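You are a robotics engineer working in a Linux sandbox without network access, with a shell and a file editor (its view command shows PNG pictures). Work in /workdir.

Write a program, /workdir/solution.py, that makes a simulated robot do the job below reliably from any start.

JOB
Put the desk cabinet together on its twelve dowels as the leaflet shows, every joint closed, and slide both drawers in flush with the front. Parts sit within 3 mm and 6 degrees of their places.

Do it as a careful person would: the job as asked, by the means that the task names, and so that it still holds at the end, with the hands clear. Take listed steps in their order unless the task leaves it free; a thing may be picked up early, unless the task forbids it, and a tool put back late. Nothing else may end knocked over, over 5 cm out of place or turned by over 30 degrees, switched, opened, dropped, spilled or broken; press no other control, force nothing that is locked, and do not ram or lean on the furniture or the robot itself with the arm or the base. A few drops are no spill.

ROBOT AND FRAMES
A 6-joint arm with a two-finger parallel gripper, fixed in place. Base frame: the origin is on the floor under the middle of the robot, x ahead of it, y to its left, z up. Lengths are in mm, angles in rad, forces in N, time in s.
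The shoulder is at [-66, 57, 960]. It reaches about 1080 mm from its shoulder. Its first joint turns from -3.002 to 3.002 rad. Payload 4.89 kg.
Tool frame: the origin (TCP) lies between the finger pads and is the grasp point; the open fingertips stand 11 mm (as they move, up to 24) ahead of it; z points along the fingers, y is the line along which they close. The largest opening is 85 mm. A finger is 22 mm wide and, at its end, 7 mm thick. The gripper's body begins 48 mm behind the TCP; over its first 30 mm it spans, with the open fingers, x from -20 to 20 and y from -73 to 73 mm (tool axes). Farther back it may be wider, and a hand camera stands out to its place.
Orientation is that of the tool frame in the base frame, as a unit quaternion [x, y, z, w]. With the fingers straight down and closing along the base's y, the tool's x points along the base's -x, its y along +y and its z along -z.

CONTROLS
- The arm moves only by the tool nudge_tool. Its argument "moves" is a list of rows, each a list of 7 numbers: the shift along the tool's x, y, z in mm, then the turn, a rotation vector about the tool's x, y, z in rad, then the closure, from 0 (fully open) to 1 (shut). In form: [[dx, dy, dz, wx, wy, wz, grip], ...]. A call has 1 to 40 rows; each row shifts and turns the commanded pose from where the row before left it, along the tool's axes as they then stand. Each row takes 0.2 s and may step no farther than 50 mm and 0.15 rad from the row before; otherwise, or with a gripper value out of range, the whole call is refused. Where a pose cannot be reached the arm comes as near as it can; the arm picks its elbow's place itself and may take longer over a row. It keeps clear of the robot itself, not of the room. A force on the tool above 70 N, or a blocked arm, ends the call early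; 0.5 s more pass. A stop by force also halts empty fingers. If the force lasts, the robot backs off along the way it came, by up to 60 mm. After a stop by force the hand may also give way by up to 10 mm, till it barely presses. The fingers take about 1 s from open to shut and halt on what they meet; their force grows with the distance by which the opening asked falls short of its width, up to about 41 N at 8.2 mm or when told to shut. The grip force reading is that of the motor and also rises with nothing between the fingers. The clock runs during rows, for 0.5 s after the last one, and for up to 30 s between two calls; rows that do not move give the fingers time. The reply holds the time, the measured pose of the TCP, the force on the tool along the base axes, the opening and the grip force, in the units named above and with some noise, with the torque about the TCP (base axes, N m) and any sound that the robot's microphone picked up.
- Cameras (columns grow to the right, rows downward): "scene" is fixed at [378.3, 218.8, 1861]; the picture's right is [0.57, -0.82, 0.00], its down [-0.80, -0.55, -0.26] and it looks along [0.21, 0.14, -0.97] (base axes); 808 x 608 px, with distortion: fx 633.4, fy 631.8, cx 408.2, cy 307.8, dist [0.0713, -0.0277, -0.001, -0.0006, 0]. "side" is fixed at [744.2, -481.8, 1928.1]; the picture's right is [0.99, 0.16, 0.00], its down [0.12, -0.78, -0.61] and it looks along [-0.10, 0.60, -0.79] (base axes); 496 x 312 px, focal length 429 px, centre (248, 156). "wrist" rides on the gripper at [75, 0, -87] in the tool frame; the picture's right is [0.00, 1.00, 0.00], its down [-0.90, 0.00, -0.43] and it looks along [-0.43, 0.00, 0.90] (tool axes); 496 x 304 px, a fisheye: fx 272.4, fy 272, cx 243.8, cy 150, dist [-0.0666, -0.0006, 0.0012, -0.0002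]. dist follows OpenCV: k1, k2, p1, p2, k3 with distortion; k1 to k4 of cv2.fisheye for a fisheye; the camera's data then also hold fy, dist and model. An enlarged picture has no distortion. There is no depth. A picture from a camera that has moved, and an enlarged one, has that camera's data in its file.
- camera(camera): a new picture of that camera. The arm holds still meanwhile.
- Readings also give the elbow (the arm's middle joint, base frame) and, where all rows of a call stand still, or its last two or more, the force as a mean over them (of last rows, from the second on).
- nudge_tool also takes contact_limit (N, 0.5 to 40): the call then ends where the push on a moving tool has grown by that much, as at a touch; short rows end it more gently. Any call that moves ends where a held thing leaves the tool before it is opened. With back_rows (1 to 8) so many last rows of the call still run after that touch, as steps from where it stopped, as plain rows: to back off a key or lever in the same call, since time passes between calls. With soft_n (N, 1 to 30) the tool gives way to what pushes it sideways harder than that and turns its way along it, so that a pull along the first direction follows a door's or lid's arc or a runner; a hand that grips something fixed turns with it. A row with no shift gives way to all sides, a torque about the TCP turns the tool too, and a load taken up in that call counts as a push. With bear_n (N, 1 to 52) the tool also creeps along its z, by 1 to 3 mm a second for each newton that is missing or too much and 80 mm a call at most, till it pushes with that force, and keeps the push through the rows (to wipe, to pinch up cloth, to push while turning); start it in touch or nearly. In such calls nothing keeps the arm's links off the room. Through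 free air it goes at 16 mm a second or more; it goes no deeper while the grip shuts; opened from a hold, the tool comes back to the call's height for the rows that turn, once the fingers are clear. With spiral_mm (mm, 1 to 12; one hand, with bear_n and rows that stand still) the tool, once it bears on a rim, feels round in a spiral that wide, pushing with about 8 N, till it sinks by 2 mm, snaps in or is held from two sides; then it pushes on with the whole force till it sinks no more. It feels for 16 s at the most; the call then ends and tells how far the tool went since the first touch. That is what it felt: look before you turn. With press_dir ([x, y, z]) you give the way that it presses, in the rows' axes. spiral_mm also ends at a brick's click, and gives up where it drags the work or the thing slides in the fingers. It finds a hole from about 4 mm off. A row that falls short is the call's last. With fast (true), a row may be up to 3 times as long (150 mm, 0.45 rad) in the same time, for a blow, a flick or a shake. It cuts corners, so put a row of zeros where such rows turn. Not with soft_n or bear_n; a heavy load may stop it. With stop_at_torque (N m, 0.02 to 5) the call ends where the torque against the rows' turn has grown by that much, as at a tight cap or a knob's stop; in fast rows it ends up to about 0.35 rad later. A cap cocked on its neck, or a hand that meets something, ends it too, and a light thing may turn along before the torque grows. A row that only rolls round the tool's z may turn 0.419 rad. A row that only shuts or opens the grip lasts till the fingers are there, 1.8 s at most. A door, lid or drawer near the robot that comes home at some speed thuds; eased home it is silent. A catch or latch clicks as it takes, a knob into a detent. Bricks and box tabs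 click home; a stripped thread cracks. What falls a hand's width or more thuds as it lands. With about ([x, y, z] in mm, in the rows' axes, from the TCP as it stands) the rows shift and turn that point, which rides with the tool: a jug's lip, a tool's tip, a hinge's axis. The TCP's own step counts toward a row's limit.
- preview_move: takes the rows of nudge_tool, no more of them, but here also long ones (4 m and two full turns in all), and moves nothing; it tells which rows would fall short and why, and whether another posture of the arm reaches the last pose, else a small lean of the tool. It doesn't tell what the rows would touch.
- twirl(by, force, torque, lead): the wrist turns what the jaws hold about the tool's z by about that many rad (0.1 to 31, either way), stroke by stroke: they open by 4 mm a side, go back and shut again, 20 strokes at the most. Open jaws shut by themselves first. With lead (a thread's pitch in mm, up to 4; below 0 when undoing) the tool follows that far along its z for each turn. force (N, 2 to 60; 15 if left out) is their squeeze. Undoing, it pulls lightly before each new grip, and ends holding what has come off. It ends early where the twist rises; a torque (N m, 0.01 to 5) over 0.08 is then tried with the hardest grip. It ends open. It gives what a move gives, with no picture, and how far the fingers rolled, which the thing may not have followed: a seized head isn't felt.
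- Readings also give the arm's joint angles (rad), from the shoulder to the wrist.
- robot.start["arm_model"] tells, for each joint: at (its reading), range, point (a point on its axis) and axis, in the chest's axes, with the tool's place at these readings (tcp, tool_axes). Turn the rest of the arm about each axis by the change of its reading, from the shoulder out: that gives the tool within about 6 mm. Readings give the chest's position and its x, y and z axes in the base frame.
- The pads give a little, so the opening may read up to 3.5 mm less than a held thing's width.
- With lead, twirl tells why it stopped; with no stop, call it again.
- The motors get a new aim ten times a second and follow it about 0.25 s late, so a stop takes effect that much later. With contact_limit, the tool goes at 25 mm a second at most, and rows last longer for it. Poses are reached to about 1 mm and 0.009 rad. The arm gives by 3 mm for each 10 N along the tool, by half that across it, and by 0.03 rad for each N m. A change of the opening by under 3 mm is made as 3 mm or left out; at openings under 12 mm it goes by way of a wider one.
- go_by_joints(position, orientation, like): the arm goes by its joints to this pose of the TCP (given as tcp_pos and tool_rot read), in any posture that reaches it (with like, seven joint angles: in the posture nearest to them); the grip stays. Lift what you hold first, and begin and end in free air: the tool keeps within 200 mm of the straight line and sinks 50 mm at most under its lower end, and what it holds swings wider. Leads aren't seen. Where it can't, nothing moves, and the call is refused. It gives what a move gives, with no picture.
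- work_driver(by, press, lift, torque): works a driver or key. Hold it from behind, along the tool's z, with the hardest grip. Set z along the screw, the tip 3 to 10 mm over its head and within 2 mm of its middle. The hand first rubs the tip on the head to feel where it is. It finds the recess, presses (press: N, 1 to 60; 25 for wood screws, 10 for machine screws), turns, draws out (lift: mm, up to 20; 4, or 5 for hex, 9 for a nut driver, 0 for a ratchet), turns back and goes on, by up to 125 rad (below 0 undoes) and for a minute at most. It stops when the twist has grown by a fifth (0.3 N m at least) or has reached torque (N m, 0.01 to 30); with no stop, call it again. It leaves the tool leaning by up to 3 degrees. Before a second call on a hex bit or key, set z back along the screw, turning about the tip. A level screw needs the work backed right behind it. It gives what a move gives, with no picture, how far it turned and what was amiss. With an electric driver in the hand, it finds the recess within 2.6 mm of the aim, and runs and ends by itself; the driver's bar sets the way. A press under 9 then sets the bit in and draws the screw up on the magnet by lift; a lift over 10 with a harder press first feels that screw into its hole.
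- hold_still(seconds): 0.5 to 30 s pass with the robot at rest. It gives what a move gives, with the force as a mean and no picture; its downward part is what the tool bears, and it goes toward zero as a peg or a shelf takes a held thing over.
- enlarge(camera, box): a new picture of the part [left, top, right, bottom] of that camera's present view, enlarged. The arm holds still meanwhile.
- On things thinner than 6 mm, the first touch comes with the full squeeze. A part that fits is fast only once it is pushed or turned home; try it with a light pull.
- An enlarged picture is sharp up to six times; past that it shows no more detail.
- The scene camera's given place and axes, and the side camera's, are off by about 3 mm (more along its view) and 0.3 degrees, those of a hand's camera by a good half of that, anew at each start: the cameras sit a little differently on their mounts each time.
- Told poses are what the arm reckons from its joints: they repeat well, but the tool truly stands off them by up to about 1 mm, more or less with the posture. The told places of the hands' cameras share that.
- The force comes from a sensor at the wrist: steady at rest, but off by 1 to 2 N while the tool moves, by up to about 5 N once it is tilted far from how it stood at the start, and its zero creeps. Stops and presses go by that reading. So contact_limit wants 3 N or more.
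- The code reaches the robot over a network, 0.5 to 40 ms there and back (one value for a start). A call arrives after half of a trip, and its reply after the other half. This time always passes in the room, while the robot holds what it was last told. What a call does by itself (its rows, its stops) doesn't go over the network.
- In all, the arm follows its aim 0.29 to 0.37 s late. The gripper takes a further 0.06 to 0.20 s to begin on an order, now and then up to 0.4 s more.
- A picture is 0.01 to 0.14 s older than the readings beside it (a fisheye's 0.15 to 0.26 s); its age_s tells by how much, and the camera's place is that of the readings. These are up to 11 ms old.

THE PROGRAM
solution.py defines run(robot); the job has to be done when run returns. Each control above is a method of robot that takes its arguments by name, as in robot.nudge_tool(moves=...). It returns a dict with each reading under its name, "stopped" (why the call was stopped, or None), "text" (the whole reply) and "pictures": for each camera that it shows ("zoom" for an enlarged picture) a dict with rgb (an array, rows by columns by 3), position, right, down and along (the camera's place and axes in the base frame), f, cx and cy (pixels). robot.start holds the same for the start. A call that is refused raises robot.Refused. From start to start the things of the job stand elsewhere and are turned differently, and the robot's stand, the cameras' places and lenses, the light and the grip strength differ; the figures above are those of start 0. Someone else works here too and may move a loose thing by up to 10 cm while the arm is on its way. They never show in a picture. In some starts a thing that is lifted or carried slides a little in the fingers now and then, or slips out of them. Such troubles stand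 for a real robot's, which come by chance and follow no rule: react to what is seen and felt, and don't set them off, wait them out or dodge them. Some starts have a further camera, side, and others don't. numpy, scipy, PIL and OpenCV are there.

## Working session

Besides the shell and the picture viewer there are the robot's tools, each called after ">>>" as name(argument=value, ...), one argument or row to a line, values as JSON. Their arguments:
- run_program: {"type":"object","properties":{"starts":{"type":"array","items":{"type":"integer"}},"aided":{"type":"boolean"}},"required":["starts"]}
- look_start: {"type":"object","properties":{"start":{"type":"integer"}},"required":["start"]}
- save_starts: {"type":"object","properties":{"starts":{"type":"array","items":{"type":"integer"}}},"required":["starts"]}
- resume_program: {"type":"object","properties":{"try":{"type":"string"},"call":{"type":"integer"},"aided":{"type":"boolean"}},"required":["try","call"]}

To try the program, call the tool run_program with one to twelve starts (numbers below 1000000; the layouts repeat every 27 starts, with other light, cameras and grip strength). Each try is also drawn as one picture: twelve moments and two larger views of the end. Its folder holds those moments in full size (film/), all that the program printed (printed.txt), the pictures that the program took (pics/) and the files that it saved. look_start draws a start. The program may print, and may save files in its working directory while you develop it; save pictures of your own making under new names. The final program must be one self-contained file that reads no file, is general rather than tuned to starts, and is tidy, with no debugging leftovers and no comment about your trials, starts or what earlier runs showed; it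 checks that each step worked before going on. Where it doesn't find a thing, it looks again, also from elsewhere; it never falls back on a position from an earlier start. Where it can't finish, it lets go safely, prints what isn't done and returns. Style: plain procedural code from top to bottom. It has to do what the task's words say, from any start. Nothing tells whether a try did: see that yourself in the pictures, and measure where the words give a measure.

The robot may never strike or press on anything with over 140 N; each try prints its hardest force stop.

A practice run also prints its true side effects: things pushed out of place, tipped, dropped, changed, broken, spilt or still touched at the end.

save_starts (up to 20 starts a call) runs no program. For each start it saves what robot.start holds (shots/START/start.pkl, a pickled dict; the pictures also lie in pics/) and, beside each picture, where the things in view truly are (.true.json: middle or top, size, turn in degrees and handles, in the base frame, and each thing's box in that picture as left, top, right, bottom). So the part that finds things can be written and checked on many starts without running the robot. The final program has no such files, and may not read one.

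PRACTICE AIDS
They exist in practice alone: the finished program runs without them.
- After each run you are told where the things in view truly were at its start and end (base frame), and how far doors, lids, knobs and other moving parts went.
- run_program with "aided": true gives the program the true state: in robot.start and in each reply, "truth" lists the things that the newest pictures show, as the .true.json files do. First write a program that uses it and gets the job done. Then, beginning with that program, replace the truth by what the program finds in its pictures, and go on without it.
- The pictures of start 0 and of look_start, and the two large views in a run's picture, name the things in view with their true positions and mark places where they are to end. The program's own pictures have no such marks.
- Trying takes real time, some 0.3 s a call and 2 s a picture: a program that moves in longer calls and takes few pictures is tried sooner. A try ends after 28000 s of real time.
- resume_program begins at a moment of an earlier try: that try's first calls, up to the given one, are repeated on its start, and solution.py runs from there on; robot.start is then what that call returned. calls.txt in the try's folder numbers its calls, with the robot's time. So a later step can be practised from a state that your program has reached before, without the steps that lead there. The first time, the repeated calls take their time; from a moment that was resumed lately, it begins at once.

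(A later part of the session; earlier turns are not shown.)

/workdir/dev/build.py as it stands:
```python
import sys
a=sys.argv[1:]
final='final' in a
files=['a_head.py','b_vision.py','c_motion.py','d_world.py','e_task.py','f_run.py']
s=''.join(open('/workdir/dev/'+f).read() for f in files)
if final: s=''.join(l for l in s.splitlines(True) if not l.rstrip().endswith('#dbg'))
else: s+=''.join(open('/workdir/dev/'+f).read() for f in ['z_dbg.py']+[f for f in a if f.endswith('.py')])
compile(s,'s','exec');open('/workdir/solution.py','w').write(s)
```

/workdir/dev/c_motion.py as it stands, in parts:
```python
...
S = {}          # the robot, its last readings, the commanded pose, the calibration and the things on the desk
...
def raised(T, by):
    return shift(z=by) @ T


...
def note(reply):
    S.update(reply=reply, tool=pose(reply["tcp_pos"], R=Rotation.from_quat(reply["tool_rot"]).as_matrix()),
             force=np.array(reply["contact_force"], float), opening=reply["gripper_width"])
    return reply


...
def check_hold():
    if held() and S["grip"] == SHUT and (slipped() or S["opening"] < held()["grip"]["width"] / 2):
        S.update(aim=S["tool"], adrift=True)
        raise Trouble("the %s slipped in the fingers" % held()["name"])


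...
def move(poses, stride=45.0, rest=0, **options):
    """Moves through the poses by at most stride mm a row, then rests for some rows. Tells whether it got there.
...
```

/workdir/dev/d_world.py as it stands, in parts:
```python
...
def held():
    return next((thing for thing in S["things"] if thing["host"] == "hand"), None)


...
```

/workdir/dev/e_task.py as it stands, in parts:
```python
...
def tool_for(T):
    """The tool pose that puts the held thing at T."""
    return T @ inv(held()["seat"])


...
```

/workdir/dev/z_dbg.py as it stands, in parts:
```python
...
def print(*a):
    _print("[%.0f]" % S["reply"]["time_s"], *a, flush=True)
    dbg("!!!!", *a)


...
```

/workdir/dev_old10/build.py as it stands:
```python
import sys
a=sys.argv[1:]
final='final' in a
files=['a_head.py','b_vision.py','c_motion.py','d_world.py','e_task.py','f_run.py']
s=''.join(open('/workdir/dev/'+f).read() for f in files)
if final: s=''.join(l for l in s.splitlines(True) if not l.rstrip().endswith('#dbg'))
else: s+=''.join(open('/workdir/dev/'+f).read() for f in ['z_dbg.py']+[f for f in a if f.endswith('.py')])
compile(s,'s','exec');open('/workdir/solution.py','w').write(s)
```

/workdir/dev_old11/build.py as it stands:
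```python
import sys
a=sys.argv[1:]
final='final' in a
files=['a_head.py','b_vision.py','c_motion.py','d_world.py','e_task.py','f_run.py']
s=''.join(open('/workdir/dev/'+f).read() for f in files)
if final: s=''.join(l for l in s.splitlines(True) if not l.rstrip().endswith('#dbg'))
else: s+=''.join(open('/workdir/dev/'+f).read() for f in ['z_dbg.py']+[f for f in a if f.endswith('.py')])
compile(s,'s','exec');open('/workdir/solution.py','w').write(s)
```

```bash
cd /workdir; cat dev/e_task.py
```

```text
# ---------------------------------------------------------------- choosing a grip
# A grip has the tool's pose in the thing's frame as the fingers close (take) and from then on (hold).

STANDOFF = 55.0
LEAST_ROOM = 2.5
LIFT = shift(z=25)


def tools_round(point, axis, width, pinch):
    """The tool poses that close along the axis with the fingertips, or for a pinch the pads' lowest corner, at the point."""
    down = np.array([0, -1.0, 0] if pinch else [0, 0, -1.0])
    for y in (np.array(axis, float), -np.array(axis, float)):
        for angle in (np.arange(-6, 7) if pinch else np.arange(36)) * math.pi / 18:
            z = math.cos(angle) * down + math.sin(angle) * np.cross(y, down)
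            x = np.cross(y, z)
            yield pose(point - z * fingertip(width) - 11 * pinch * np.sign(round(x @ down, 6)) * x, R=np.stack([x, y, z], 1))


def grips_of(shape, nudged=False):
    key = (id(shape), nudged)
    if key not in S["grips"]:
        S["grips"][key] = found = []
        for pinch in (False, True)[:2 - nudged]:
            for point, axis, width, cost in shape.get("pinches" if pinch else "holds", []):
                if nudged:
                    changes = [(about(point, turn), 4 * np.linalg.norm(turn)) for turn in shape.get("nudges", [])]
                else:
                    changes = [(np.eye(4), 0)] + [(flip, 0.3) for flip in flips_of(shape)]
                found += [dict(hold=hold, take=change @ hold, width=width, open=82 if nudged else width + (12 if pinch else 17),
                               nudged=nudged, pinch=pinch, cost=cost + extra)
                          for hold in tools_round(point, axis, width, pinch) for change, extra in changes]
    return S["grips"][key]


def strain(tools):
    """How awkward these tool poses are: a lean costs most, a camera on the side away from the robot a little."""
    lean = np.arccos(np.clip(-tools[..., 2, 2], -1, 1))
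    cost = 3 * lean ** 2 + 0.15 * (1 + dot(tools[..., :3, 0], outward(tools[..., :3, 3])))
    return np.where((lean < 1.1) & reachable(tools, 4), cost, np.inf)


def room(shape, T, grip, way, taking, others):
    """How much room the hand has to take a thing from T or to leave it there; way moves it from there into free air."""
    tool = T @ grip["take" if taking else "hold"]
    path = [tool, tool @ shift(z=-STANDOFF / 2), tool @ shift(z=-STANDOFF)]
    if not reachable(np.array([tool, path[-1], way @ tool]), 4).all():
        return -1.0
    own = solids(shape, T)
    tests = [(tool, grip["width"] + 8, [] if taking and grip["nudged"] else own)]
    tests += [(P, grip["open"], own) for P in path] + [(way @ tool, grip["width"], [])]
    brush = LEAST_ROOM + 0.5 if grip["pinch"] and abs(T[2, 1]) > 0.9 else 0.0    # a pinch may brush what the thing lies on
    least = 1e3
    for P, opening, itself in tests:
        least = min(least, hand_gap(raised(P, brush), opening, others))
        if least >= LEAST_ROOM:
            least = min(least, 2 * hand_gap(P, opening, itself))
        if least < LEAST_ROOM:
            break
    return least


def round_about(thing):
    return bodies([thing]) + desk_body()


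def take_costs(thing, grips):
    """What it costs to take the thing with each grip. After trouble, chance mixes them, so that another grip gets its turn."""
    mix = np.random.default_rng(S["troubles"]).random(len(grips)) * min(1.0, 0.4 * max(0, S["troubles"] - 1))
    lying = "pinches" in thing["shape"] and abs(known(thing)[2, 1]) > 0.85 and thing is not held()
    costs = np.array([np.inf if lying and not grip["pinch"] else grip["cost"] for grip in grips])
    return costs + strain(known(thing) @ np.array([grip["take"] for grip in grips])) + mix


def plan(thing, goals, way, grips=None):
    """The best grip with which the thing can be taken from where it is to one of the goals, or None."""
    grips = grips or grips_of(thing["shape"])
    shape, T, others = whole(thing), known(thing), round_about(thing)
    costs = take_costs(thing, grips)
    grips, costs = list(itertools.compress(grips, costs < np.inf)), costs[costs < np.inf]
    if not grips:
        return None
    costs = costs[:, None] + 1.5 * strain(np.array(goals)[None] @ np.array([grip["hold"] for grip in grips])[:, None])
    best, lowest, rooms, left = None, np.inf, {}, 400
    for i, j in zip(*np.unravel_index(np.argsort(costs, axis=None), costs.shape)):
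        if costs[i, j] >= lowest or left < 0:
            break
        if i not in rooms:
            rooms[i] = 7.0 if thing is held() else room(shape, T, grips[i], LIFT, True, others)
        if rooms[i] >= LEAST_ROOM:
            least = min(rooms[i], room(shape, goals[j], grips[i], way, False, others))
            left -= 30 if best else 1
            if least >= LEAST_ROOM and costs[i, j] + 0.12 * max(0, 7 - least) < lowest:
                best, lowest = dict(grips[i], room=least), costs[i, j] + 0.12 * max(0, 7 - least)
    return best


def grips_for(thing, rest, nudged):
    """The best few grips that have room where the thing is, and with which it can be turned to this rest."""
    if thing is held():
        return [dict(thing["grip"], hold=inv(thing["seat"]), take=inv(thing["seat"]))]
    grips = [grip for grip in grips_of(thing["shape"], nudged) if (rest @ grip["hold"])[2, 2] < -0.46]
    if not grips:
        return []
    costs = take_costs(thing, grips) + np.array([3 * math.acos(-min(1.0, max(-1.0, (rest @ grip["hold"])[2, 2]))) ** 2 for grip in grips])
    shape, others = whole(thing), round_about(thing)
    fitting = (grips[k] for k in np.argsort(costs) if costs[k] < np.inf and room(shape, known(thing), grips[k], LIFT, True, others) >= LEAST_ROOM)
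    return list(itertools.islice(fitting, 20))


# ---------------------------------------------------------------- choosing a place to set a thing down

def drawer_lane(bays=BAY_X):
    """The room in front of the cabinet that a drawer needs on its way in."""
    return dict(boxes=[((x - 48, -222, BASE_TOP + 2), (x + 48, FRONT_Y, 100)) for x in bays])


def free_spots(thing, rest, taken=(), rim=15):
    """Poses on the desk in which the thing, resting in this way, has room round it, the nearest first."""
    now = known(thing)
    clearance = clearance_map(bodies([thing]) + solids(drawer_lane(), known(named("base"))) + list(taken), rim)
    box = corners(solids(whole(thing), rest))
    footprint = surface([(box.min(0) * [1, 1, 0], box.max(0) * [1, 1, 0] + UP)], 20)[::2]
    places = np.array([(x, y, S["desk"]) for x in range(200, 1000, 20) for y in range(-500, 900, 20)])
    places = places[(distance(places) > 480) & (distance(places) < 880)]
    spots = []
    for turn in np.arange(-5, 7) * math.pi / 6:
        yaw = yaw_of(now @ inv(rest)) + turn
        least = read_off(S["chart"], clearance, places[:, None] + at(pose(yaw=yaw), footprint)).min(1)
        costs = np.linalg.norm(places - now[:3, 3], axis=1) + 30 * abs(turn) + 4 * np.maximum(0, 60 - least)
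        spots += [(cost, p, yaw) for cost, p in zip(costs[least > 15], places[least > 15])]
    spots.sort(key=lambda spot: spot[0])
    return [pose(p, yaw) @ rest for _, p, yaw in spots[:10] + spots[10:1200:17]]


def stations(thing, rest):
    """Where the thing can be left in this rest, as (host, pose). A panel stands only in the rack."""
    if thing["shape"] is PANEL and abs(rest[2, 1]) < 0.5:
        rack = named("rack")
        slots = [p for p in RACK_SEATS if all(guest is thing or abs(guest["seat"][1, 3] - p[1]) > 10 for guest in guests(rack))]
        return [(rack, known(rack) @ pose(p) @ turn @ rest) for p in slots for turn in HALF_TURNS]
    return [(None, T) for T in free_spots(thing, rest)]


def plan_move(thing, rests, will_do):
    """A grip, a host and a pose for leaving the thing in one of the rests, such that will_do() holds with it there; or None."""
    now = dict(thing)
    for nudged, rest in itertools.product((False, True), rests):
        grips = grips_for(thing, rest, nudged)
        for host, T in stations(thing, rest) if grips else []:
            grip = plan(thing, [T], LIFT, grips)
            thing.update(host=None, T=T)
            fine = grip and will_do()
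            thing.update(now)
            if fine:
                return grip, host, T
    return None


# ---------------------------------------------------------------- taking and leaving things

HALF_TURNS = [np.eye(4), pose(yaw=math.pi)]


def pick(thing, grip, lift=25):
    """Looks at the thing from close by and takes it. Gives False if it lies so differently that the grip will not do."""
    def missed(why):
        """What sits in another thing may have been moved along with it, so it does not count as lost at once."""
        return Trouble("the %s %s" % (thing["name"], why)) if thing["host"] and S["troubles"] < 2 else lose(thing, why)

    dbg("pick", thing["name"], "lean %.0f" % math.degrees(math.pi - tilt_of(known(thing) @ grip["take"])), "room %.1f" % grip["room"], grip["hold"][:3, 3], "nudged" * grip["nudged"], "pinch" * grip["pinch"]) #dbg
    S["grip"] = grip["open"]
    travel(known(thing) @ grip["take"] @ shift(z=-STANDOFF))
    view = look(named(thing["host"]) if thing["host"] else thing)
    if thing["host"] and not look_in_seat(thing, view, [0.5, 0.5, 0.2, 0.004, 0.004, 0.004] if thing["shape"] is DOWEL else PLAY, None):
        raise lose(thing, "is not in the " + thing["host"])
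    tool = pose_of(thing) @ grip["take"]
    if np.linalg.norm((tool @ shift(z=-STANDOFF) - S["aim"])[:3, 3]) > 12:
        return False
    if room(whole(thing), pose_of(thing), grip, shift(z=lift), True, round_about(thing)) < 1:
        return False
    move([tool @ shift(z=-STANDOFF + 10), tool @ shift(z=-30)], 25)
    if touch(tool, 5, 5) and np.linalg.norm((S["tool"] - tool)[:3, 3]) > 3:
        raise missed("could not be reached, the fingers met something")
    try:
        set_grip(SHUT, 1)
    except Trouble:
        if not slipped():    # a thing that turns between the closing fingers is reported as a slip
            raise
        set_grip(SHUT, 1)
    dbg("  gripped", S["opening"], S["force"]) #dbg
    if not max(0.6 * grip["width"], grip["width"] - 4) < S["opening"] < grip["width"] + (12 if grip["nudged"] else 2.5):
        why = "was not gripped, the fingers closed to %.1f mm" % S["opening"]
        set_grip(grip["open"])
        raise missed(why)
    off = inv(tool) @ S["tool"]
    thing.update(T=pose_of(thing), host="hand", seat=inv(grip["hold"] @ step([off[0, 3], 0, off[2, 3], 0, turn_of(off)[1], 0])), grip=grip)
    thing["stands on"] = None
    if lift:
        move([raised(tool, lift)], 9)
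    return True


def tool_for(T):
    """The tool pose that puts the held thing at T."""
    return T @ inv(held()["seat"])


def let_go(host, T):
    """Opens the fingers and backs off; the thing that they held stays at the pose T in that host, or on the desk."""
    thing = held()
    set_grip(thing["grip"]["open"], 1)
    thing.update(host=host and host["name"], T=T, seat=T)
    move([S["aim"] @ shift(z=-32)], 16)


def best_goal(goals, way):
    """Which of the goals suits the held thing as it sits in the fingers, or None."""
    thing = held()
    grip = dict(thing["grip"], hold=inv(thing["seat"]))
    costs = strain(np.array(goals) @ grip["hold"])
    return next((k for k in np.argsort(costs) if costs[k] < np.inf and room(whole(thing), goals[k], grip, way, False, round_about(thing)) > 0), None)


def set_down(T):
    travel(tool_for(LIFT @ T))
    look_in_hand()
    move([tool_for(raised(T, 14))], 20)
    touch(tool_for(raised(T, -8)), 3.5, 2)
    let_go(None, T)


def lower_in(T, depth, force):
    """Lowers the held thing by that depth into its place at T, feeling for the way in. Gives what it still lacks."""
    tool = tool_for(T)
    caught = 2.5 if held()["shape"] is TOP else depth - 4    # the top can hang on one dowel while its other end sinks

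    def lack():
        return S["tool"][2, 3] - tool[2, 3]

    for tries_left in (2, 1, 0):
        touch(raised(tool, -1.5), 5, 2.5)
        dbg("  lowered", round(lack(), 1), S["tool"][:2, 3] - tool[:2, 3]) #dbg
        if caught < lack() < depth + 2.5:
            press(min(force, 12), tool[2, 3], 3)
        if not caught < lack() < depth + 2.5 or not tries_left:
            break
        move([S["aim"]], rest=3, bear_n=10, spiral_mm=3, press_dir=[float(v) for v in -S["aim"][2, :3]])
        tool = pose(np.r_[S["tool"][:2, 3], tool[2, 3]], R=tool[:3, :3])
        S["aim"] = raised(tool, lack())
    if 1 < lack() < depth - 3:
        press(force, tool[2, 3], 5)
    return lack()


def square_up(goals, way):
    """Stands the held panel on the desk between the loose fingers and grips it anew, as suits the goals best.

    It then sits square in the fingers, and only its place along its length is left to be seen."""
    panel, now = held(), dict(held())
    grips = [grip for grip in grips_of(PANEL) if np.allclose(grip["take"], grip["hold"]) and grip["hold"][1, 1] * panel["seat"][1, 1] > 0.5]
    for T in free_spots(panel, np.eye(4)):
        panel.update(host=None, T=T)
        grip = plan(panel, goals, way, grips)
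        panel.update(now)
        if grip and best_goal([T], shift(z=45)) is not None:
            break
    else:
        raise Trouble("the %s finds no place to stand" % panel["name"])
    dbg("square up at", T[:3, 3], "lean %.0f" % math.degrees(math.pi - tilt_of(grip["hold"])), grip["hold"][:3, 3]) #dbg
    travel(tool_for(raised(T, 45)), 0)
    if not touch(tool_for(raised(T, -16)), 3, 3):
        raise Trouble("the %s did not meet the desk" % panel["name"])
    dbg("  stands at", round(pose_of(panel)[2, 3] - T[2, 3], 1)) #dbg
    set_grip(14, 2)
    move([T @ grip["hold"]], 12, rest=1)
    panel.update(T=T, grip=grip, seat=inv(grip["hold"]))
    set_grip(SHUT, 2)
    view = wrist_view(extent(panel, 20))
    seen, score, _ = fit([view], HELD_PANEL, T, [2, 0.6, 0.2, 0.008, 0.002, 0.008], (20, 0, 0, 0, 0, 0), bodies([panel]))
    dbg("  stood anew", (inv(T) @ seen)[:3, 3], 1000 * turn_of(inv(T) @ seen), round(score, 2)) #dbg
    dbg_fit("anew", view, [(HELD_PANEL, seen)], bodies([panel])) #dbg
    if score > 0.45:
        panel["seat"] = inv(view["tool"]) @ seen
    move([raised(S["aim"], 25)], 9)


def put_in(host, way_in, turns, depth, force, beside=(), aside=0):
    """Puts the held thing into its host and lets go. Tells whether it went in.

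    way_in() gives the thing's poses in the host from free air to its seat; the last leg goes down, by depth into a hole or groove.
    The host and the parts beside the seat are looked at first, from aside if the thing hides them.
    A panel that has moved in the fingers, or is held off its middle and would swing at a touch, is squared up first."""
    thing = held()

    def best_path():
        paths = [[known(host) @ seat @ turn for seat in way_in()] for turn in turns]
        k = best_goal([path[-1] for path in paths], paths[0][0] @ inv(paths[0][-1]))
        return None if k is None else paths[k]
< truncated lines 301-424 >
...earest")]


def slide_cabinet(path):
    """Slides the cabinet through these poses by its middle upright, as far as the wrist can turn with it."""
    base, upright = named("base"), upright_at(0)
    path = list(itertools.takewhile(lambda T: abs(yaw_of(T @ inv(path[0]))) < 1.75, path))
    others = bodies([base])

    def goes_along(grip):
        tools = np.array(path) @ upright["seat"] @ grip["hold"]
        return strain(tools).max() < 1.5 and all(hand_gap(T, grip["open"], others) > 4 for T in tools[::2])

    grips = [grip for grip in grips_of(UPRIGHT) if grip["cost"] < 0.6 and goes_along(grip)]
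    grip = grips and plan(upright, [path[-1] @ upright["seat"]], LIFT, grips)
    square = min((upright_seat(0) @ turn for turn in HALF_TURNS), key=lambda T: abs(yaw_of(T @ inv(upright["seat"]))))
    dbg("slide cabinet", path[-1][:3, 3] - path[0][:3, 3], math.degrees(yaw_of(path[-1] @ inv(path[0]))), len(path)) #dbg
    if not grip or not pick(upright, grip, 0):
        raise Trouble("the cabinet could not be taken by its middle upright")
    try:
        seat = inv(base["T"]) @ pose_of(upright)
        move([tool_for(T @ inv(path[0]) @ base["T"] @ seat) for T in path[1:]], 6, rest=3, contact_limit=18)
        base["T"] = pose(np.r_[pose_of(upright)[:2, 3], S["desk"]], yaw_of(pose_of(upright) @ inv(seat)))
        look(base)
        move([tool_for(base["T"] @ square)], 3, rest=1)
    finally:
        let_go(base, square)


def settle_cabinet(drawers_too):
    """Slides the cabinet, if the rest of the job cannot be done where it stands."""
    base = named("base")
    for _ in range(6):
        if cabinet_will_do(known(base), drawers_too):
            return
        survey()
        path = cabinet_path(lambda T: cabinet_will_do(T, drawers_too, 14))
        if path is not None:
            slide_cabinet(path)
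            continue
        loose = [thing for thing in S["things"] if not thing["host"] and (thing["shape"] is DRAWER or thing["shape"] is TOP)]
        nearest = min(loose, key=lambda thing: np.linalg.norm((known(thing) - base["T"])[:2, 3]))
        if not drawers_too or not move_thing(nearest, lambda: np.linalg.norm((nearest["T"] - base["T"])[:2, 3]) > 320):
            return


# ---------------------------------------------------------------- getting at a thing that lies badly

def within_grasp(thing):
    return any(grips_for(thing, rest, False) for rest in rests_of(thing["shape"]))


def clear_round(thing, can_get_at):
    """Moves a neighbour that keeps the hand from the thing, until can_get_at(thing) holds. Tells whether there is one."""
    if within_grasp(thing):
        return False
    for other in sorted(neighbours(thing, "holds"), key=lambda other: np.linalg.norm((other["T"] - known(thing))[:2, 3]))[:3]:
        T, other["T"] = other["T"], None
        helps = other["name"] != thing["host"] and can_get_at(thing)
        other["T"] = T
        if helps and move_thing(other, lambda: can_get_at(thing)):
            return True
    return False


def tray_under(thing):
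    """The drawer or top into which the thing has fallen beyond the fingers' grasp, or may have, if it is seen nowhere. Else None."""
    if thing["host"] or thing["shape"] is DRAWER or "holds" not in thing["shape"]:
        return None
    if thing["T"] is None:
        points, margin = thing["trail"], 0.6 * PATCH
    else:
        points, margin = middle_of(thing["shape"], thing["T"])[None], 0.0
    trays = []
    for tray in neighbours(thing, "tips") if points is not None else []:
        box = corners(solids(tray["shape"], np.eye(4), margin))[:, :2]
        inside = at(inv(tray["T"]), points)[:, :2]
        if ((inside > box.min(0)) & (inside < box.max(0))).all(1).any() and (tray["shape"] is DRAWER or not margin):
            trays.append(tray)
    return trays[S["troubles"] % len(trays)] if trays and (thing["T"] is None or not within_grasp(thing)) else None


def tip_out(thing, tray):
    """Tips the thing out of the tray, low over a free part of the desk, and puts the tray back."""
    def just_clear(T):
        return raised(T, S["desk"] + 14 - corners(solids(tray["shape"], T))[:, 2].min())

    def tipped_poses():
        lies = [raised(just_clear(step([0, 0, 0, *turn])), -S["desk"]) for turn in tray["shape"]["tips"]]
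        spots = [[T for lie in lies for T in free_spots(tray, lie, solids(tray["shape"], tray["T"], 30), rim)] for rim in (60, 15)]
        return [T for poses in spots for T in sorted(poses, key=lambda T: np.linalg.norm((T - tray["T"])[:2, 3]))]

    def tipping(T):
        back = unit(np.cross(T[:3, 2], UP)) * tilt_of(T)
        return [tool_for(just_clear(about(middle_of(tray["shape"], T), back * share) @ T)) for share in np.linspace(0.6, 0, 7)]

    trail = thing["trail"] if thing["T"] is None else tray["T"][None, :3, 3]
    if thing["T"] is not None:
        thing.update(host=tray["name"], seat=inv(tray["T"]) @ thing["T"])
    try:
        take(tray, tipped_poses(), LIFT)
    finally:
        thing.update(host=None, T=None, meant=None, trail=trail)
    tipped = next((T for T in tipped_poses() if best_goal([T], LIFT) is not None and reachable(np.array(tipping(T))).all()), None)
    if tipped is None:
        raise Trouble("the %s cannot be tipped" % tray["name"])
    dbg("tip out", tray["name"], "at", tipped[:3, 3], "lean %.0f" % math.degrees(math.pi - tilt_of(tool_for(tipped)))) #dbg
    thing["trail"] = np.concatenate([[np.r_[middle_of(tray["shape"], tipped)[:2], S["desk"]]], trail])
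    travel(tool_at(within_reach(posture(raised(tipping(tipped)[0], 30)))))
    move(tipping(tipped), 15, rest=5)
    move([tool_at(within_reach(posture(raised(S["aim"], 70))))], 15, rest=5)
    set_down(tray["T"])
    survey()


def fingers_at(point, yaw, lean):
    """The tool pose that puts the lowest corner of the shut fingers at the point."""
    return pointing_down(point, yaw, lean) @ shift(-11 if lean else 0, 0, -fingertip(0))


def contacts_for(thing, way, drag):
    """Points from which the fingertips can come at the thing, to push it along the way or to drag it by its top.

    A thing that stands as it should is only pushed, and only where it does not topple."""
    shape, T = thing["shape"], known(thing)
    box = corners(solids(whole(thing), T))
    middle, low = middle_of(shape, T), box[:, 2].min()
    fallen = "pinches" in shape and (shape is DOWEL or tilt_of(T) > 0.1)
    points = []
    if drag and fallen:
        points += [middle, *(middle + ([8 * way] if shape is DOWEL else 0.6 * (box[np.argsort(box @ way)[::-2]] - middle)))]
    for part in [] if drag else [corners([body]) for body in solids(shape, T)]:
        across = np.cross(way, part - middle)[:, 2]
        if (fallen or part[:, 2].max() - low < 0.7 * np.ptp(box @ way)) and across.min() < 0 < across.max():
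            heights = {round(max(z - 8, low), 1) for z in (part[:, 2].max(), middle[2])[:1 + fallen]}
            points += [np.r_[middle[:2], z] + way * (((part - middle) @ way).min() - 10) for z in sorted(heights, reverse=True)]
    asides = (0, -6, 6, -11, 11) if fallen else (0,)
    if shape is TOP and not drag and abs(way @ T[:3, 1]) > 0.9:    # a corner of the fingers also fits between its rails
        points, asides = points + [at(T, (0, 0, 38.3))], (0, -25, 25, -50, 50)
    return [point + aside * np.cross(UP, way) for aside in asides for point in points]


def shove_starts(thing, way, drag):
    """The tool poses from which the shut fingers can move the thing along the way, the handiest first."""
    own, others = solids(whole(thing), known(thing)), bodies([thing])
    yaws = [bearing(known(thing)[:3, 3]) + turn for turn in sorted(np.arange(-5, 7) * math.pi / 6, key=abs)]
    yaws += [yaw_of(known(named("base"))) + k * QUARTER for k in range(4)] + [math.atan2(-way[1], -way[0])]
    inward = -np.array(UP) if drag else way
    for point, lean, yaw in itertools.product(contacts_for(thing, way, drag), (0, 0.3, 0.6, 0.9), yaws):
        tools = np.array([fingers_at(point - back * inward, yaw, lean) for back in range(0, 30, 4)])
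        tool = next((tool for tool in tools[reachable(tools, 4)] if hand_gap(tool, 0, own) > (1.5 if thing["shape"] is TOP else 4)), None)
        if tool is not None and hand_gap(pose(14 * inward) @ tool, 0, own) < 0 and hand_gap(raised(tool, 5), 0, others) > LEAST_ROOM:
            yield tool


def plan_shove(thing):
    """A stroke that leaves a loose thing nearer or with more room, as (tool pose at its start, way, length, drag); or None."""
    now, others = known(thing), bodies([thing])
    points = points_on(whole(thing), now, 8)
    clearance = clearance_map(others)

    def drawback(by):
        far, least = distance(points.mean(0) + by), read_off(S["chart"], clearance, points + by).min()
        return max(0, far - 800) + 3 * max(0, far - 940) + 1.5 * max(0, 70 - least)

    def helps(way, far):
        return drawback(way * far) < drawback(0) - 8 and all(gap(points + k * way + [0, 0, 2], others) > -1 for k in range(10, far + 10, 10))

    def has_room(tool, by, drag):
        path = [raised(tool, up) for up in (40, 20)] + [pose(k * by) @ raised(tool, -5 if drag else 5) for k in np.linspace(0, 1, 7)]
        return reachable(np.array(path), 4).all() and all(hand_gap(T, 0, others + desk_body()) > LEAST_ROOM for T in path)

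    axes = list(now[:3, :3].T)
    if "pinches" in thing["shape"]:
        axes += [(known(named("base")) @ pose(yaw=k * math.pi / 6))[:3, 0] for k in range(6)]
    ways = [sign * unit(axis * [1, 1, 0]) for axis in axes if abs(axis[2]) < 0.5 for sign in (-1, 1)]
    strokes = [stroke for stroke in itertools.product(ways, thing["shape"].get("strokes", (35, 70, 110, 150))) if helps(*stroke)]
    strokes.sort(key=lambda stroke: drawback(stroke[0] * stroke[1]) + 0.1 * stroke[1])
    for drag, (way, far) in itertools.product((False, True), strokes):
        tool = next((tool for tool in shove_starts(thing, way, drag) if has_room(tool, (far + 8) * way, drag)), None)
        if tool is not None:
            return tool, way, far, drag
    return None


def shove(thing):
    """Pushes, hooks or drags a thing that no grip fits. Tells whether there is a way to."""
    stroke = plan_shove(thing)
    if stroke is None:
        return False
    tool, way, far, drag = stroke
    dbg("shove", thing["name"], way * far, "lean %.0f" % math.degrees(math.pi - tilt_of(tool)), "drag" * drag) #dbg
    thing.setdefault("home", thing["T"])
    S["grip"] = SHUT
    travel(raised(tool, 40))
    if touch(raised(tool, -14 if drag else -2), 4, 3):
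        move([raised(S["aim"], -3 if drag else 1.5)])
    touch(pose((far + 8) * way) @ S["aim"], 10, 5)
    move([pose(-6 * way) @ raised(S["aim"], 5 * drag), pose(-6 * way) @ raised(S["aim"], 40)], 10)
    lose(thing, "was shoved")
    thing["trail"] = thing["trail"] + far / 2 * way
    survey()
    return True


def slide_off(thing):
    """Slides the cabinet away from a thing that lies on the desk close beside it, if there is a way to; the step then begins anew."""
    base, points = named("base"), points_on(thing["shape"], known(thing), 8)
    by_upright = not named("top")["host"] and any(guest["shape"] is UPRIGHT for guest in guests(base))
    if thing["host"] or not by_upright or points[:, 2].min() > S["desk"] + 10 or gap(points, solids(BASE, known(base))) > 40:
        return
    drawers_too = cabinet_will_do(base["T"], True)
    path = cabinet_path(lambda T: gap(points, solids(BASE, T)) > 55 and cabinet_will_do(T, drawers_too, 3))
    if path is not None:
        slide_cabinet(path)
        raise Trouble("the %s lay too close to the cabinet" % thing["name"])


def bring_rack(thing):
    """Moves the rack nearer, if it is far off and the thing is a panel that does not lean on it. Tells whether it did."""
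    rack = named("rack")
    if thing["shape"] is not PANEL or distance(known(rack)[:3, 3]) < 850:
        return False
    if not thing["host"] and gap(points_on(PANEL, known(thing), 8), solids(RACK, rack["T"])) < 3:
        return False
    return move_thing(rack, lambda: distance(rack["T"][:3, 3]) < 800) or shove(rack)


def take(thing, goals, way):
    """Picks the thing up with a grip that suits one of the goals. One that lies badly or out of reach is moved first."""
    def will_do():
        return plan(thing, goals, way)

    surveyed = False
    for _ in range(12):
        if overdue():
            break
        if thing is held():
            if best_goal(goals, way) is not None:
                return
            if not surveyed:
                survey()
                surveyed = True
            if not move_thing(thing, will_do):
                break
            continue
        tray = tray_under(thing)
        grip = None if tray else will_do()
        if grip:
            pick(thing, grip)
        elif tray:
            tip_out(thing, tray)
        elif not surveyed:
            survey()
            surveyed = True
        elif bring_rack(thing) or move_thing(thing, will_do) or clear_round(thing, within_grasp):
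            continue
        elif thing["host"] or not (shove(thing) or clear_round(thing, plan_shove)):
            break
    slide_off(thing)
    raise Trouble("no way was found to take the %s" % thing["name"])


def pressing_poses(point, edge):
    """Tool poses that put the shut fingertips on the point, the handiest first.

    On a thin edge, told by its direction, they lie across it, so that they neither slip off nor get it between them."""
    for lean in (0, 0.1, 0.2, 0.3, 0.45):
        if edge is None:
            yaws = [yaw_of(S["aim"]) + math.pi] * (lean == 0) + [bearing(point) + turn for turn in (0, -0.8, 0.8)]
            yield from (fingers_at(point, yaw, lean) for yaw in yaws)
        else:
            across = bearing(point) + wrap(edge + QUARTER - bearing(point), math.pi)
            yield from (pointing_down(point, across + turn, lean) @ shift(z=-fingertip(0)) for turn in (0, -0.6, 0.6))


def push_home(point, above, force, edge):
    """Feels with shut fingers for what stands about that far above the point, and presses it down. Gives how far above the point it ends."""
    options = (T for T in pressing_poses(point, edge) if reachable(raised(T, above + 20), 4))
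    tool = next((T for T in options if hand_gap(raised(T, above + 8), 0, bodies()) > 3), None)
    if tool is None:
        raise Trouble("the hand finds no room to press")
    high = raised(tool, above + 12)
    if np.linalg.norm((high - S["aim"])[:3, 3]) < 45 and np.linalg.norm(turn_of(inv(high) @ S["aim"])) < 0.3:
        move([high], 20)
    else:
        travel(high, 0)
    if S["grip"] != SHUT:
        set_grip(SHUT)
    if touch(raised(tool, -4), 4, 2) and S["tool"][2, 3] > tool[2, 3] + (0.6 if edge is None else 1.2):
        dbg("  touch", round(S["tool"][2, 3] - tool[2, 3], 2)) #dbg
        press(force, tool[2, 3] - 0.2)
    left = S["tool"][2, 3] - tool[2, 3]
    dbg("  pressed", round(left, 2)) #dbg
    move([raised(tool, max(left, 0) + 12)], 15)
    return left
```

```bash
cd /workdir; sed -n 296,345p dev/e_task.py; sed -n '/^def rows_along/,$p' dev/c_motion.py; ls runs | tail -20
```

```text
    def best_path():
        paths = [[known(host) @ seat @ turn for seat in way_in()] for turn in turns]
        k = best_goal([path[-1] for path in paths], paths[0][0] @ inv(paths[0][-1]))
        return None if k is None else paths[k]

    sure = not (edge_on(thing) and host["shape"] is BASE and abs(at(inv(thing["seat"]), (0, 0, 12))[0]) > 6)
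    for least in (0.8, 0.75, 0.65, 0.5):
        if not sure:
            path = [known(host) @ seat for seat in way_in()]
            square_up([path[-1] @ turn for turn in turns], path[0] @ inv(path[-1]))
        path = best_path()
        if path is None:
            return False
        hover = tool_for(path[0])
        if aside:
            sides = [raised(hover, 45) @ shift(30, y, 0) for y in (-aside, aside)]
            hover = tool_at(within_reach(posture(min(sides, key=lambda T: distance(T[:3, 3])))))
        travel(hover)
        sure = look_in_hand(least)
        if not sure:
            continue
        view = look(host)
        if beside:
            look_at_parts(host, beside, view)
        path = best_path()
        if path is None or np.linalg.norm(turn_of(inv(hover) @ tool_for(path[0]))) > 0.3:
            continue
        tools = [tool_for(T) for T in path[:-1]]
        move([pose(np.r_[tools[0][:2, 3], max(hover[2, 3], tools[0][2, 3])], R=tools[0][:3, :3]), tools[0]], 25)
        passed = tools[:1] + list(itertools.takewhile(lambda T: not touch(T, 4 if T is tools[1] else 10, 5), tools[1:]))
        if len(passed) == len(tools):
            lack = lower_in(path[-1], depth, force)
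            if lack > 2:
                sure = look_in_hand()
                lack = pose_of(thing)[2, 3] - path[-1][2, 3]
            if sure and lack < (3 if thing["shape"] is TOP and least > 0.5 else min(depth - 4, 12)):
                let_go(host, inv(host["T"]) @ raised(path[-1], max(0.0, lack)))
                return True
        dbg("  retreat", len(passed), len(tools)) #dbg
        for T in passed[::-1]:
            touch(T, 25, 5)
    return False


def straight_down(seat, depth):
    return [raised(seat, depth + 18), seat]


def move_thing(thing, will_do=None):
def rows_along(poses, stride):
    """Rows from the commanded pose through the poses. Each is rounded as the arm would, and the next makes up for it."""
    rows, here = [], S["aim"]
    closure = 1.0 if S["grip"] == SHUT else round(1 - S["grip"] / FULL_OPENING, 3)
    for goal in poses:
        origin, change = here, inv(here) @ goal
        turn = turn_of(change)
        n = max(1, math.ceil(max(np.linalg.norm(change[:3, 3]) / stride, np.linalg.norm(turn) / (0.003 * stride)) - 0.02))
        for k in range(1, n + 1):
            part = inv(here) @ origin @ step(np.r_[change[:3, 3], turn] * k / n)
            row = np.r_[np.round(part[:3, 3], 1), np.round(turn_of(part), 4)]
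            here = here @ step(row)
            rows.append(([float(v) for v in row] + [closure], here))
    return rows


def move(poses, stride=45.0, rest=0, **options):
    """Moves through the poses by at most stride mm a row, then rests for some rows. Tells whether it got there.

    Only a move with options may be stopped on the way; any other stop is trouble."""
    rows = rows_along(poses, stride)
    rows += [([0.0] * 6 + rows[-1][0][6:], rows[-1][1])] * rest
    for first in range(0, len(rows), 40):
        batch = rows[first:first + 40]
        reply = note(S["robot"].nudge_tool(moves=[row for row, _ in batch], **options))
        S["aim"] = batch[-1][1]
        dbg_move(reply, options) #dbg
        if reply["stopped"] or "bear_n" in options or "out of reach" in reply["text"]:
            S.update(aim=S["tool"], adrift=True)
        check_hold()
        if reply["stopped"] and not options:
            raise Trouble("the arm " + reply["stopped"])
        if reply["stopped"]:
            return False
    return True


def touch(goal, limit=4.0, stride=2.5):
    """Goes slowly and straight towards the goal until the tool meets something. Tells whether it did."""
    start = S["aim"]
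    if move([goal], stride, contact_limit=limit):
        return False
    if np.linalg.norm(turn_of(inv(start) @ goal)) < 0.03:
        way = unit((goal - start)[:3, 3])
        S["aim"] = pose(start[:3, 3] + way * ((S["tool"] - start)[:3, 3] @ way), R=goal[:3, :3])
    return True


def press(force, floor, stride=11.0):
    """Pushes straight down with up to that force until the tool is at the height floor, then eases off.

    The arm gives way under the load, outwards and by pitching; the aim leads by as much."""
    start, tare, aside = S["aim"], S["force"], np.zeros(3)
    out = outward(start[:3, 3])
    for _ in range(10):
        push, level = S["force"] - tare, S["tool"][2, 3]
        load = max(0.0, level - S["aim"][2, 3] + min(0.5 * (force - push[2]), stride))
        aside += 0.1 * push * [1, 1, 0]
        lead = Rotation.from_rotvec(0.0009 * load * np.cross(UP, out)).as_matrix()
        move([pose(np.r_[start[:2, 3], level - load] + aside - 0.13 * load * out, R=lead @ start[:3, :3])], stride / 4, rest=2)
        dbg("       press", round(S["tool"][2, 3] - floor, 2), S["force"] - tare) #dbg
        if S["tool"][2, 3] < floor or (S["force"][2] - tare[2] > 0.9 * force - 1 and level - S["tool"][2, 3] < 0.2):
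            break
    move([raised(start, S["tool"][2, 3] - start[2, 3])], 10)


def set_grip(opening, rest=0):
    S["grip"] = opening
    move([S["aim"]], rest=rest)


def anchor(T):
    """Commands the pose outright, so that the commanded pose is known again after a stop. T is where the tool is, in free air."""
    try:
        note(S["robot"].go_by_joints(position=[float(v) for v in T[:3, 3]], like=S["reply"]["joint angles"],
                                     orientation=[float(v) for v in Rotation.from_matrix(T[:3, :3]).as_quat()]))
        S.update(aim=T, adrift=False)
    except S["robot"].Refused:
        dbg("anchor refused") #dbg
        S["aim"] = S["tool"]
    check_hold()


def within_reach(q):
    q = q.copy()
    q[1] = min(q[1], math.sqrt((S["reach"] - 0.5) ** 2 - q[2] ** 2))
    return q


def route(start, goal, height, radius):
    """Poses from start to goal: up to the height, round within the radius, and down. Gives the three legs."""
    ends = [posture(start), posture(goal)]
    near = abs(ends[0][0] - ends[1][0]) < 0.12 and abs(ends[0][5] - ends[1][5]) < 0.5
    stations = []
    for T, q in zip((start, goal), ends):
        above = within_reach(q + [0, 0, max(0.0, height - T[2, 3]), 0, 0, 0])
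        inward = 0.0 if near else max(0.0, distance(tool_at(above)[:3, 3]) - radius)
        stations.append([q, above, above - [0, inward, 0, 0, 0, 0]])
    stations = stations[0] + stations[1][::-1]
    legs = []
    for k, (a, b) in enumerate(zip(stations, stations[1:])):
        n = math.ceil(np.max(np.abs(b - a) / [0.045, 40, 40, 0.09, 0.09, 0.125]) - 0.02)
        legs.append([])
        for i in range(1, n + 1):
            q = a + (b - a) * i / n
            if k in (0, 4):
                q[1] = max(a[1], b[1])
            if k == 2:
                q[2] += max(0.0, height - tool_at(q)[2, 3])
            legs[k].append(tool_at(within_reach(q)))
    return legs[0], legs[1] + legs[2] + legs[3], legs[4] + [goal]


# ---------------------------------------------------------------- taking pictures

def wrist_view(points):
    """An enlarged wrist picture that holds the points."""
    lens = S["lens"]
    Q = at(inv(S["tool"] @ S["eye"]), points)
    q = np.clip(Q[:, :2] / np.maximum(Q[:, 2:], 10), [-0.95, -0.95], [0.95, 0.62])
    middle, half = (q.min(0) + q.max(0)) / 2, max(0.152, (q.max(0) - q.min(0)).max() / 2 + 0.02)
    middle[1] = np.clip(middle[1], -0.55, 0.5)
    ends = middle + [[-half, 0], [half, 0]]
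    r = np.linalg.norm(ends, axis=1, keepdims=True) + 1e-9
    angle = np.arctan(r)
    uv = ends / r * angle * (1 + lens["dist"][0] * angle ** 2) * lens["f"] + [lens["cx"], lens["cy"]]
    height, width = lens["rgb"].shape[:2]
    box = np.clip([uv[0, 0], uv[:, 1].min() - 5, uv[1, 0], uv[:, 1].max() + 5], 0, [width, height] * 2)
    picture = S["robot"].enlarge(camera="wrist", box=[int(round(v)) for v in box])["pictures"]["zoom"]
    view = as_view(picture, S["mount"])
    view["tool"] = view["T"] @ inv(S["mount"]) @ inv(S["eye"])
    view["hand"] = solids(dict(boxes=hand_boxes(S["opening"])), view["tool"], 1.0)
    view["rgb"] = picture["rgb"] #dbg
    return view


def scene_view(points=None):
    """The scene camera's picture, or an enlarged part of it that holds the points."""
    if points is None:
        picture = S["robot"].camera(camera="scene")["pictures"]["scene"]
    else:
        uv = project(S["overview"], points)
        middle, half = (uv.min(0) + uv.max(0)) / 2, np.maximum((uv.max(0) - uv.min(0)) / 2 + 6, [68, 51])
        height, width = S["overview"]["img"].shape[:2]
        box = np.clip(np.r_[middle - half, middle + half], [0, 0, 20, 20], [width - 20, height - 20, width, height])
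        picture = S["robot"].enlarge(camera="scene", box=[int(v) for v in box])["pictures"]["zoom"]
    view = as_view(picture)
    view["T"] = S["scene_error"] @ view["T"]
    view["rgb"] = picture["rgb"] #dbg
    return view


def viewpoint(point, yaw, lean, far):
    """The tool pose from which the wrist camera sees the point well ahead of the fingers, from that far."""
    T = pointing_down((0, 0, 0), yaw, lean)
    T[:3, 3] = point - at(T, S["eye"][:3, 3] + far * np.array([-0.28, 0, 0.96]))
    return tool_at(within_reach(posture(T)))
043_start15
043_start20
044_start15
045_start42
045_start47
047_start15
048_start21
048_start22
048_start23
048_start24
048_start25
048_start258
048_start26
048_start313
048_start422
048_start531
049_start24
049_start25
049_start26
049_start531
```

```bash
cd /workdir; grep -n "PATIENCE" dev/*.py; grep -n "def check_hold" -A14 dev/c_motion.py; cat > dev/t_own.py <<'E'


# practice harness: lets dowels fall into their own holes
PATIENCE = 700
AT = dict(step=0, done=set())
_dbg_step, _lower_in = dbg_step, lower_in


def dbg_step(k, name, where):
    _dbg_step(k, name, where)
    AT["step"] = k


def lower_in(T, depth, force):
    high = {1: 27, 3: 15, 5: 11, 14: 27, 16: 12}.get(AT["step"])
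    if high and AT["step"] not in AT["done"]:
        AT["done"].add(AT["step"])
        move([raised(tool_for(T), high)], 10, rest=2)
        print("TEST drop", held()["name"])
        note(S["robot"].nudge_tool(moves=[[0.0] * 6 + [0.8]] * 2 + [[0, 0, -20.0, 0, 0, 0, 0.8]] * 2 + [[0.0] * 6 + [1.0]] * 4))
        check_hold()
    return _lower_in(T, depth, force)
E
python3 dev/build.py t_own.py
```

```text
dev/c_motion.py:9:PATIENCE = 1500.0    # seconds after which a step is given up
dev/c_motion.py:142:    return S["reply"]["time_s"] > S["begun"] + PATIENCE
dev/t_gap.py:4:PATIENCE = 300.0
149:def check_hold():
150-    if held() and S["grip"] == SHUT and (slipped() or S["opening"] < held()["grip"]["width"] / 2):
151-        S.update(aim=S["tool"], adrift=True)
152-        raise Trouble("the %s slipped in the fingers" % held()["name"])
153-
154-
155-def rows_along(poses, stride):
156-    """Rows from the commanded pose through the poses. Each is rounded as the arm would, and the next makes up for it."""
157-    rows, here = [], S["aim"]
158-    closure = 1.0 if S["grip"] == SHUT else round(1 - S["grip"] / FULL_OPENING, 3)
159-    for goal in poses:
160-        origin, change = here, inv(here) @ goal
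161-        turn = turn_of(change)
162-        n = max(1, math.ceil(max(np.linalg.norm(change[:3, 3]) / stride, np.linalg.norm(turn) / (0.003 * stride)) - 0.02))
163-        for k in range(1, n + 1):
```

>>> run_program(
  starts=[26,53],
  aided=true,
)

```text
start 26: the program ran to its end; ended at 1209 s after 502 calls; force stops 0; side effects: none; picture: runs/056_start26/film.png
truly, at the start (base frame, mm): cabinet base middle [694.0, 452.0, 750.0], turned -50.0 degrees; beech dowel middle [339.0, 614.0, 762.0], turned -48.0 degrees; beech dowel middle [366.0, 584.0, 762.0], turned -48.0 degrees; beech dowel middle [393.0, 554.0, 762.0], turned -48.0 degrees; beech dowel middle [419.0, 524.0, 762.0], turned -48.0 degrees; beech dowel middle [369.0, 640.0, 762.0], turned -48.0 degrees; beech dowel middle [396.0, 611.0, 762.0], turned -48.0 degrees; beech dowel middle [423.0, 581.0, 762.0], turned -48.0 degrees; beech dowel middle [449.0, 551.0, 762.0], turned -48.0 degrees; beech dowel middle [399.0, 667.0, 762.0], turned -48.0 degrees; beech dowel middle [426.0, 637.0, 762.0], turned -48.0 degrees; beech dowel middle [452.0, 607.0, 762.0], turned -48.0 degrees; beech dowel middle [479.0, 578.0, 762.0], turned -48.0 degrees; cabinet upright middle [575.0, 361.0, 770.0], turned 9.0 degrees; cabinet upright middle [735.0, 263.0, 770.0], turned 129.0 degrees; cabinet upright middle [956.0, 77.0, 770.0], turned -35.0 degrees
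truly, at the end (base frame, mm): cabinet base middle [694.0, 452.0, 750.0], turned -50.0 degrees; beech dowel middle [339.0, 614.0, 762.0], turned -48.0 degrees; beech dowel middle [663.0, 426.0, 764.0], turned -86.0 degrees; beech dowel middle [655.0, 561.0, 764.0], turned -80.0 degrees; beech dowel middle [594.0, 509.0, 764.0], turned -76.0 degrees; beech dowel middle [369.0, 640.0, 762.0], turned -48.0 degrees; beech dowel middle [396.0, 611.0, 762.0], turned -48.0 degrees; beech dowel middle [423.0, 581.0, 762.0], turned -48.0 degrees; beech dowel middle [449.0, 551.0, 762.0], turned -48.0 degrees; beech dowel middle [399.0, 667.0, 762.0], turned -48.0 degrees; beech dowel middle [426.0, 637.0, 762.0], turned -48.0 degrees; beech dowel middle [452.0, 607.0, 762.0], turned -48.0 degrees; beech dowel middle [479.0, 578.0, 762.0], turned -48.0 degrees; cabinet upright middle [575.0, 361.0, 770.0], turned 9.0 degrees; cabinet upright middle [735.0, 263.0, 770.0], turned 129.0 degrees; cabinet upright middle [956.0, 77.0, 770.0], turned -35.0 degrees
[61] TEST drop dowel 9
[65] lower dowel: the dowel 9 slipped in the fingers
[90] lower dowel: the dowel 9 is not where it was seen
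[462] TEST drop dowel 11
[466] lower dowel: the dowel 11 slipped in the fingers
[813] lower dowel: the dowel 11 was not found
[1178] lower dowel: the dowel 11 was not found
[1209] Not done: lower dowel, lower dowel, lower dowel, lower dowel, middle upright, bring the cabinet within reach, outer upright, outer upright, make room for the drawers, back panel, back panel, upper dowel, upper dowel, upper dowel, upper dowel, upper dowel, upper dowel, top, drawer, drawer, put the rack back, check the drawers, clear the hand
[1209] TRUE beech dowel 12 ['22', '24']
[1209] TRUE cabinet base (-0 0 10 y0 t0)
[1209] TRUE cabinet upright (-7 -150 30 y59 t0) (171 -90 30 y-1 t0) (456 -40 30 y15 t0)

start 53: the program ran to its end; ended at 945 s after 393 calls; force stops 0; side effects: none; picture: runs/056_start53/film.png
truly, at the start (base frame, mm): cabinet base middle [694.0, 452.0, 750.0], turned -50.0 degrees; beech dowel middle [340.0, 614.0, 762.0], turned -48.0 degrees; beech dowel middle [366.0, 584.0, 762.0], turned -48.0 degrees; beech dowel middle [393.0, 554.0, 762.0], turned -48.0 degrees; beech dowel middle [420.0, 524.0, 762.0], turned -48.0 degrees; beech dowel middle [370.0, 640.0, 762.0], turned -48.0 degrees; beech dowel middle [396.0, 610.0, 762.0], turned -48.0 degrees; beech dowel middle [423.0, 581.0, 762.0], turned -48.0 degrees; beech dowel middle [449.0, 551.0, 762.0], turned -48.0 degrees; beech dowel middle [399.0, 667.0, 762.0], turned -48.0 degrees; beech dowel middle [426.0, 637.0, 762.0], turned -48.0 degrees; beech dowel middle [453.0, 607.0, 762.0], turned -48.0 degrees; beech dowel middle [479.0, 577.0, 762.0], turned -48.0 degrees; cabinet upright middle [575.0, 361.0, 770.0], turned 9.0 degrees; cabinet upright middle [735.0,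 262.0, 770.0], turned 129.0 degrees; cabinet upright middle [956.0, 77.0, 770.0], turned -35.0 degrees
truly, at the end (base frame, mm): cabinet base middle [694.0, 452.0, 750.0], turned -50.0 degrees; beech dowel middle [340.0, 614.0, 762.0], turned -48.0 degrees; beech dowel middle [663.0, 426.0, 764.0], turned -87.0 degrees; beech dowel middle [654.0, 560.0, 764.0], turned -80.0 degrees; beech dowel middle [593.0, 508.0, 764.0], turned 6.0 degrees; beech dowel middle [370.0, 640.0, 762.0], turned -48.0 degrees; beech dowel middle [396.0, 610.0, 762.0], turned -48.0 degrees; beech dowel middle [423.0, 581.0, 762.0], turned -48.0 degrees; beech dowel middle [449.0, 551.0, 762.0], turned -48.0 degrees; beech dowel middle [399.0, 667.0, 762.0], turned -48.0 degrees; beech dowel middle [426.0, 637.0, 762.0], turned -48.0 degrees; beech dowel middle [453.0, 607.0, 762.0], turned -48.0 degrees; beech dowel middle [479.0, 577.0, 762.0], turned -48.0 degrees; cabinet upright middle [575.0, 361.0, 770.0], turned 9.0 degrees; cabinet upright middle [735.0, 262.0, 770.0], turned 129.0 degrees; cabinet upright middle [956.0, 77.0, 770.0], turned -35.0 degrees
[62] TEST drop dowel 9
[66] lower dowel: the dowel 9 slipped in the fingers
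[197] TEST drop dowel 11
[201] lower dowel: the dowel 11 slipped in the fingers
[558] lower dowel: the dowel 11 was not found
[914] lower dowel: the dowel 11 was not found
[945] Not done: lower dowel, lower dowel, lower dowel, lower dowel, middle upright, bring the cabinet within reach, outer upright, outer upright, make room for the drawers, back panel, back panel, upper dowel, upper dowel, upper dowel, upper dowel, upper dowel, upper dowel, top, drawer, drawer, put the rack back, check the drawers, clear the hand
[945] TRUE beech dowel 12 ['22', '24']
[945] TRUE cabinet base (-0 0 10 y-0 t0)
[945] TRUE cabinet upright (-8 -150 30 y59 t0) (171 -92 30 y-1 t0) (455 -44 30 y15 t0)
```

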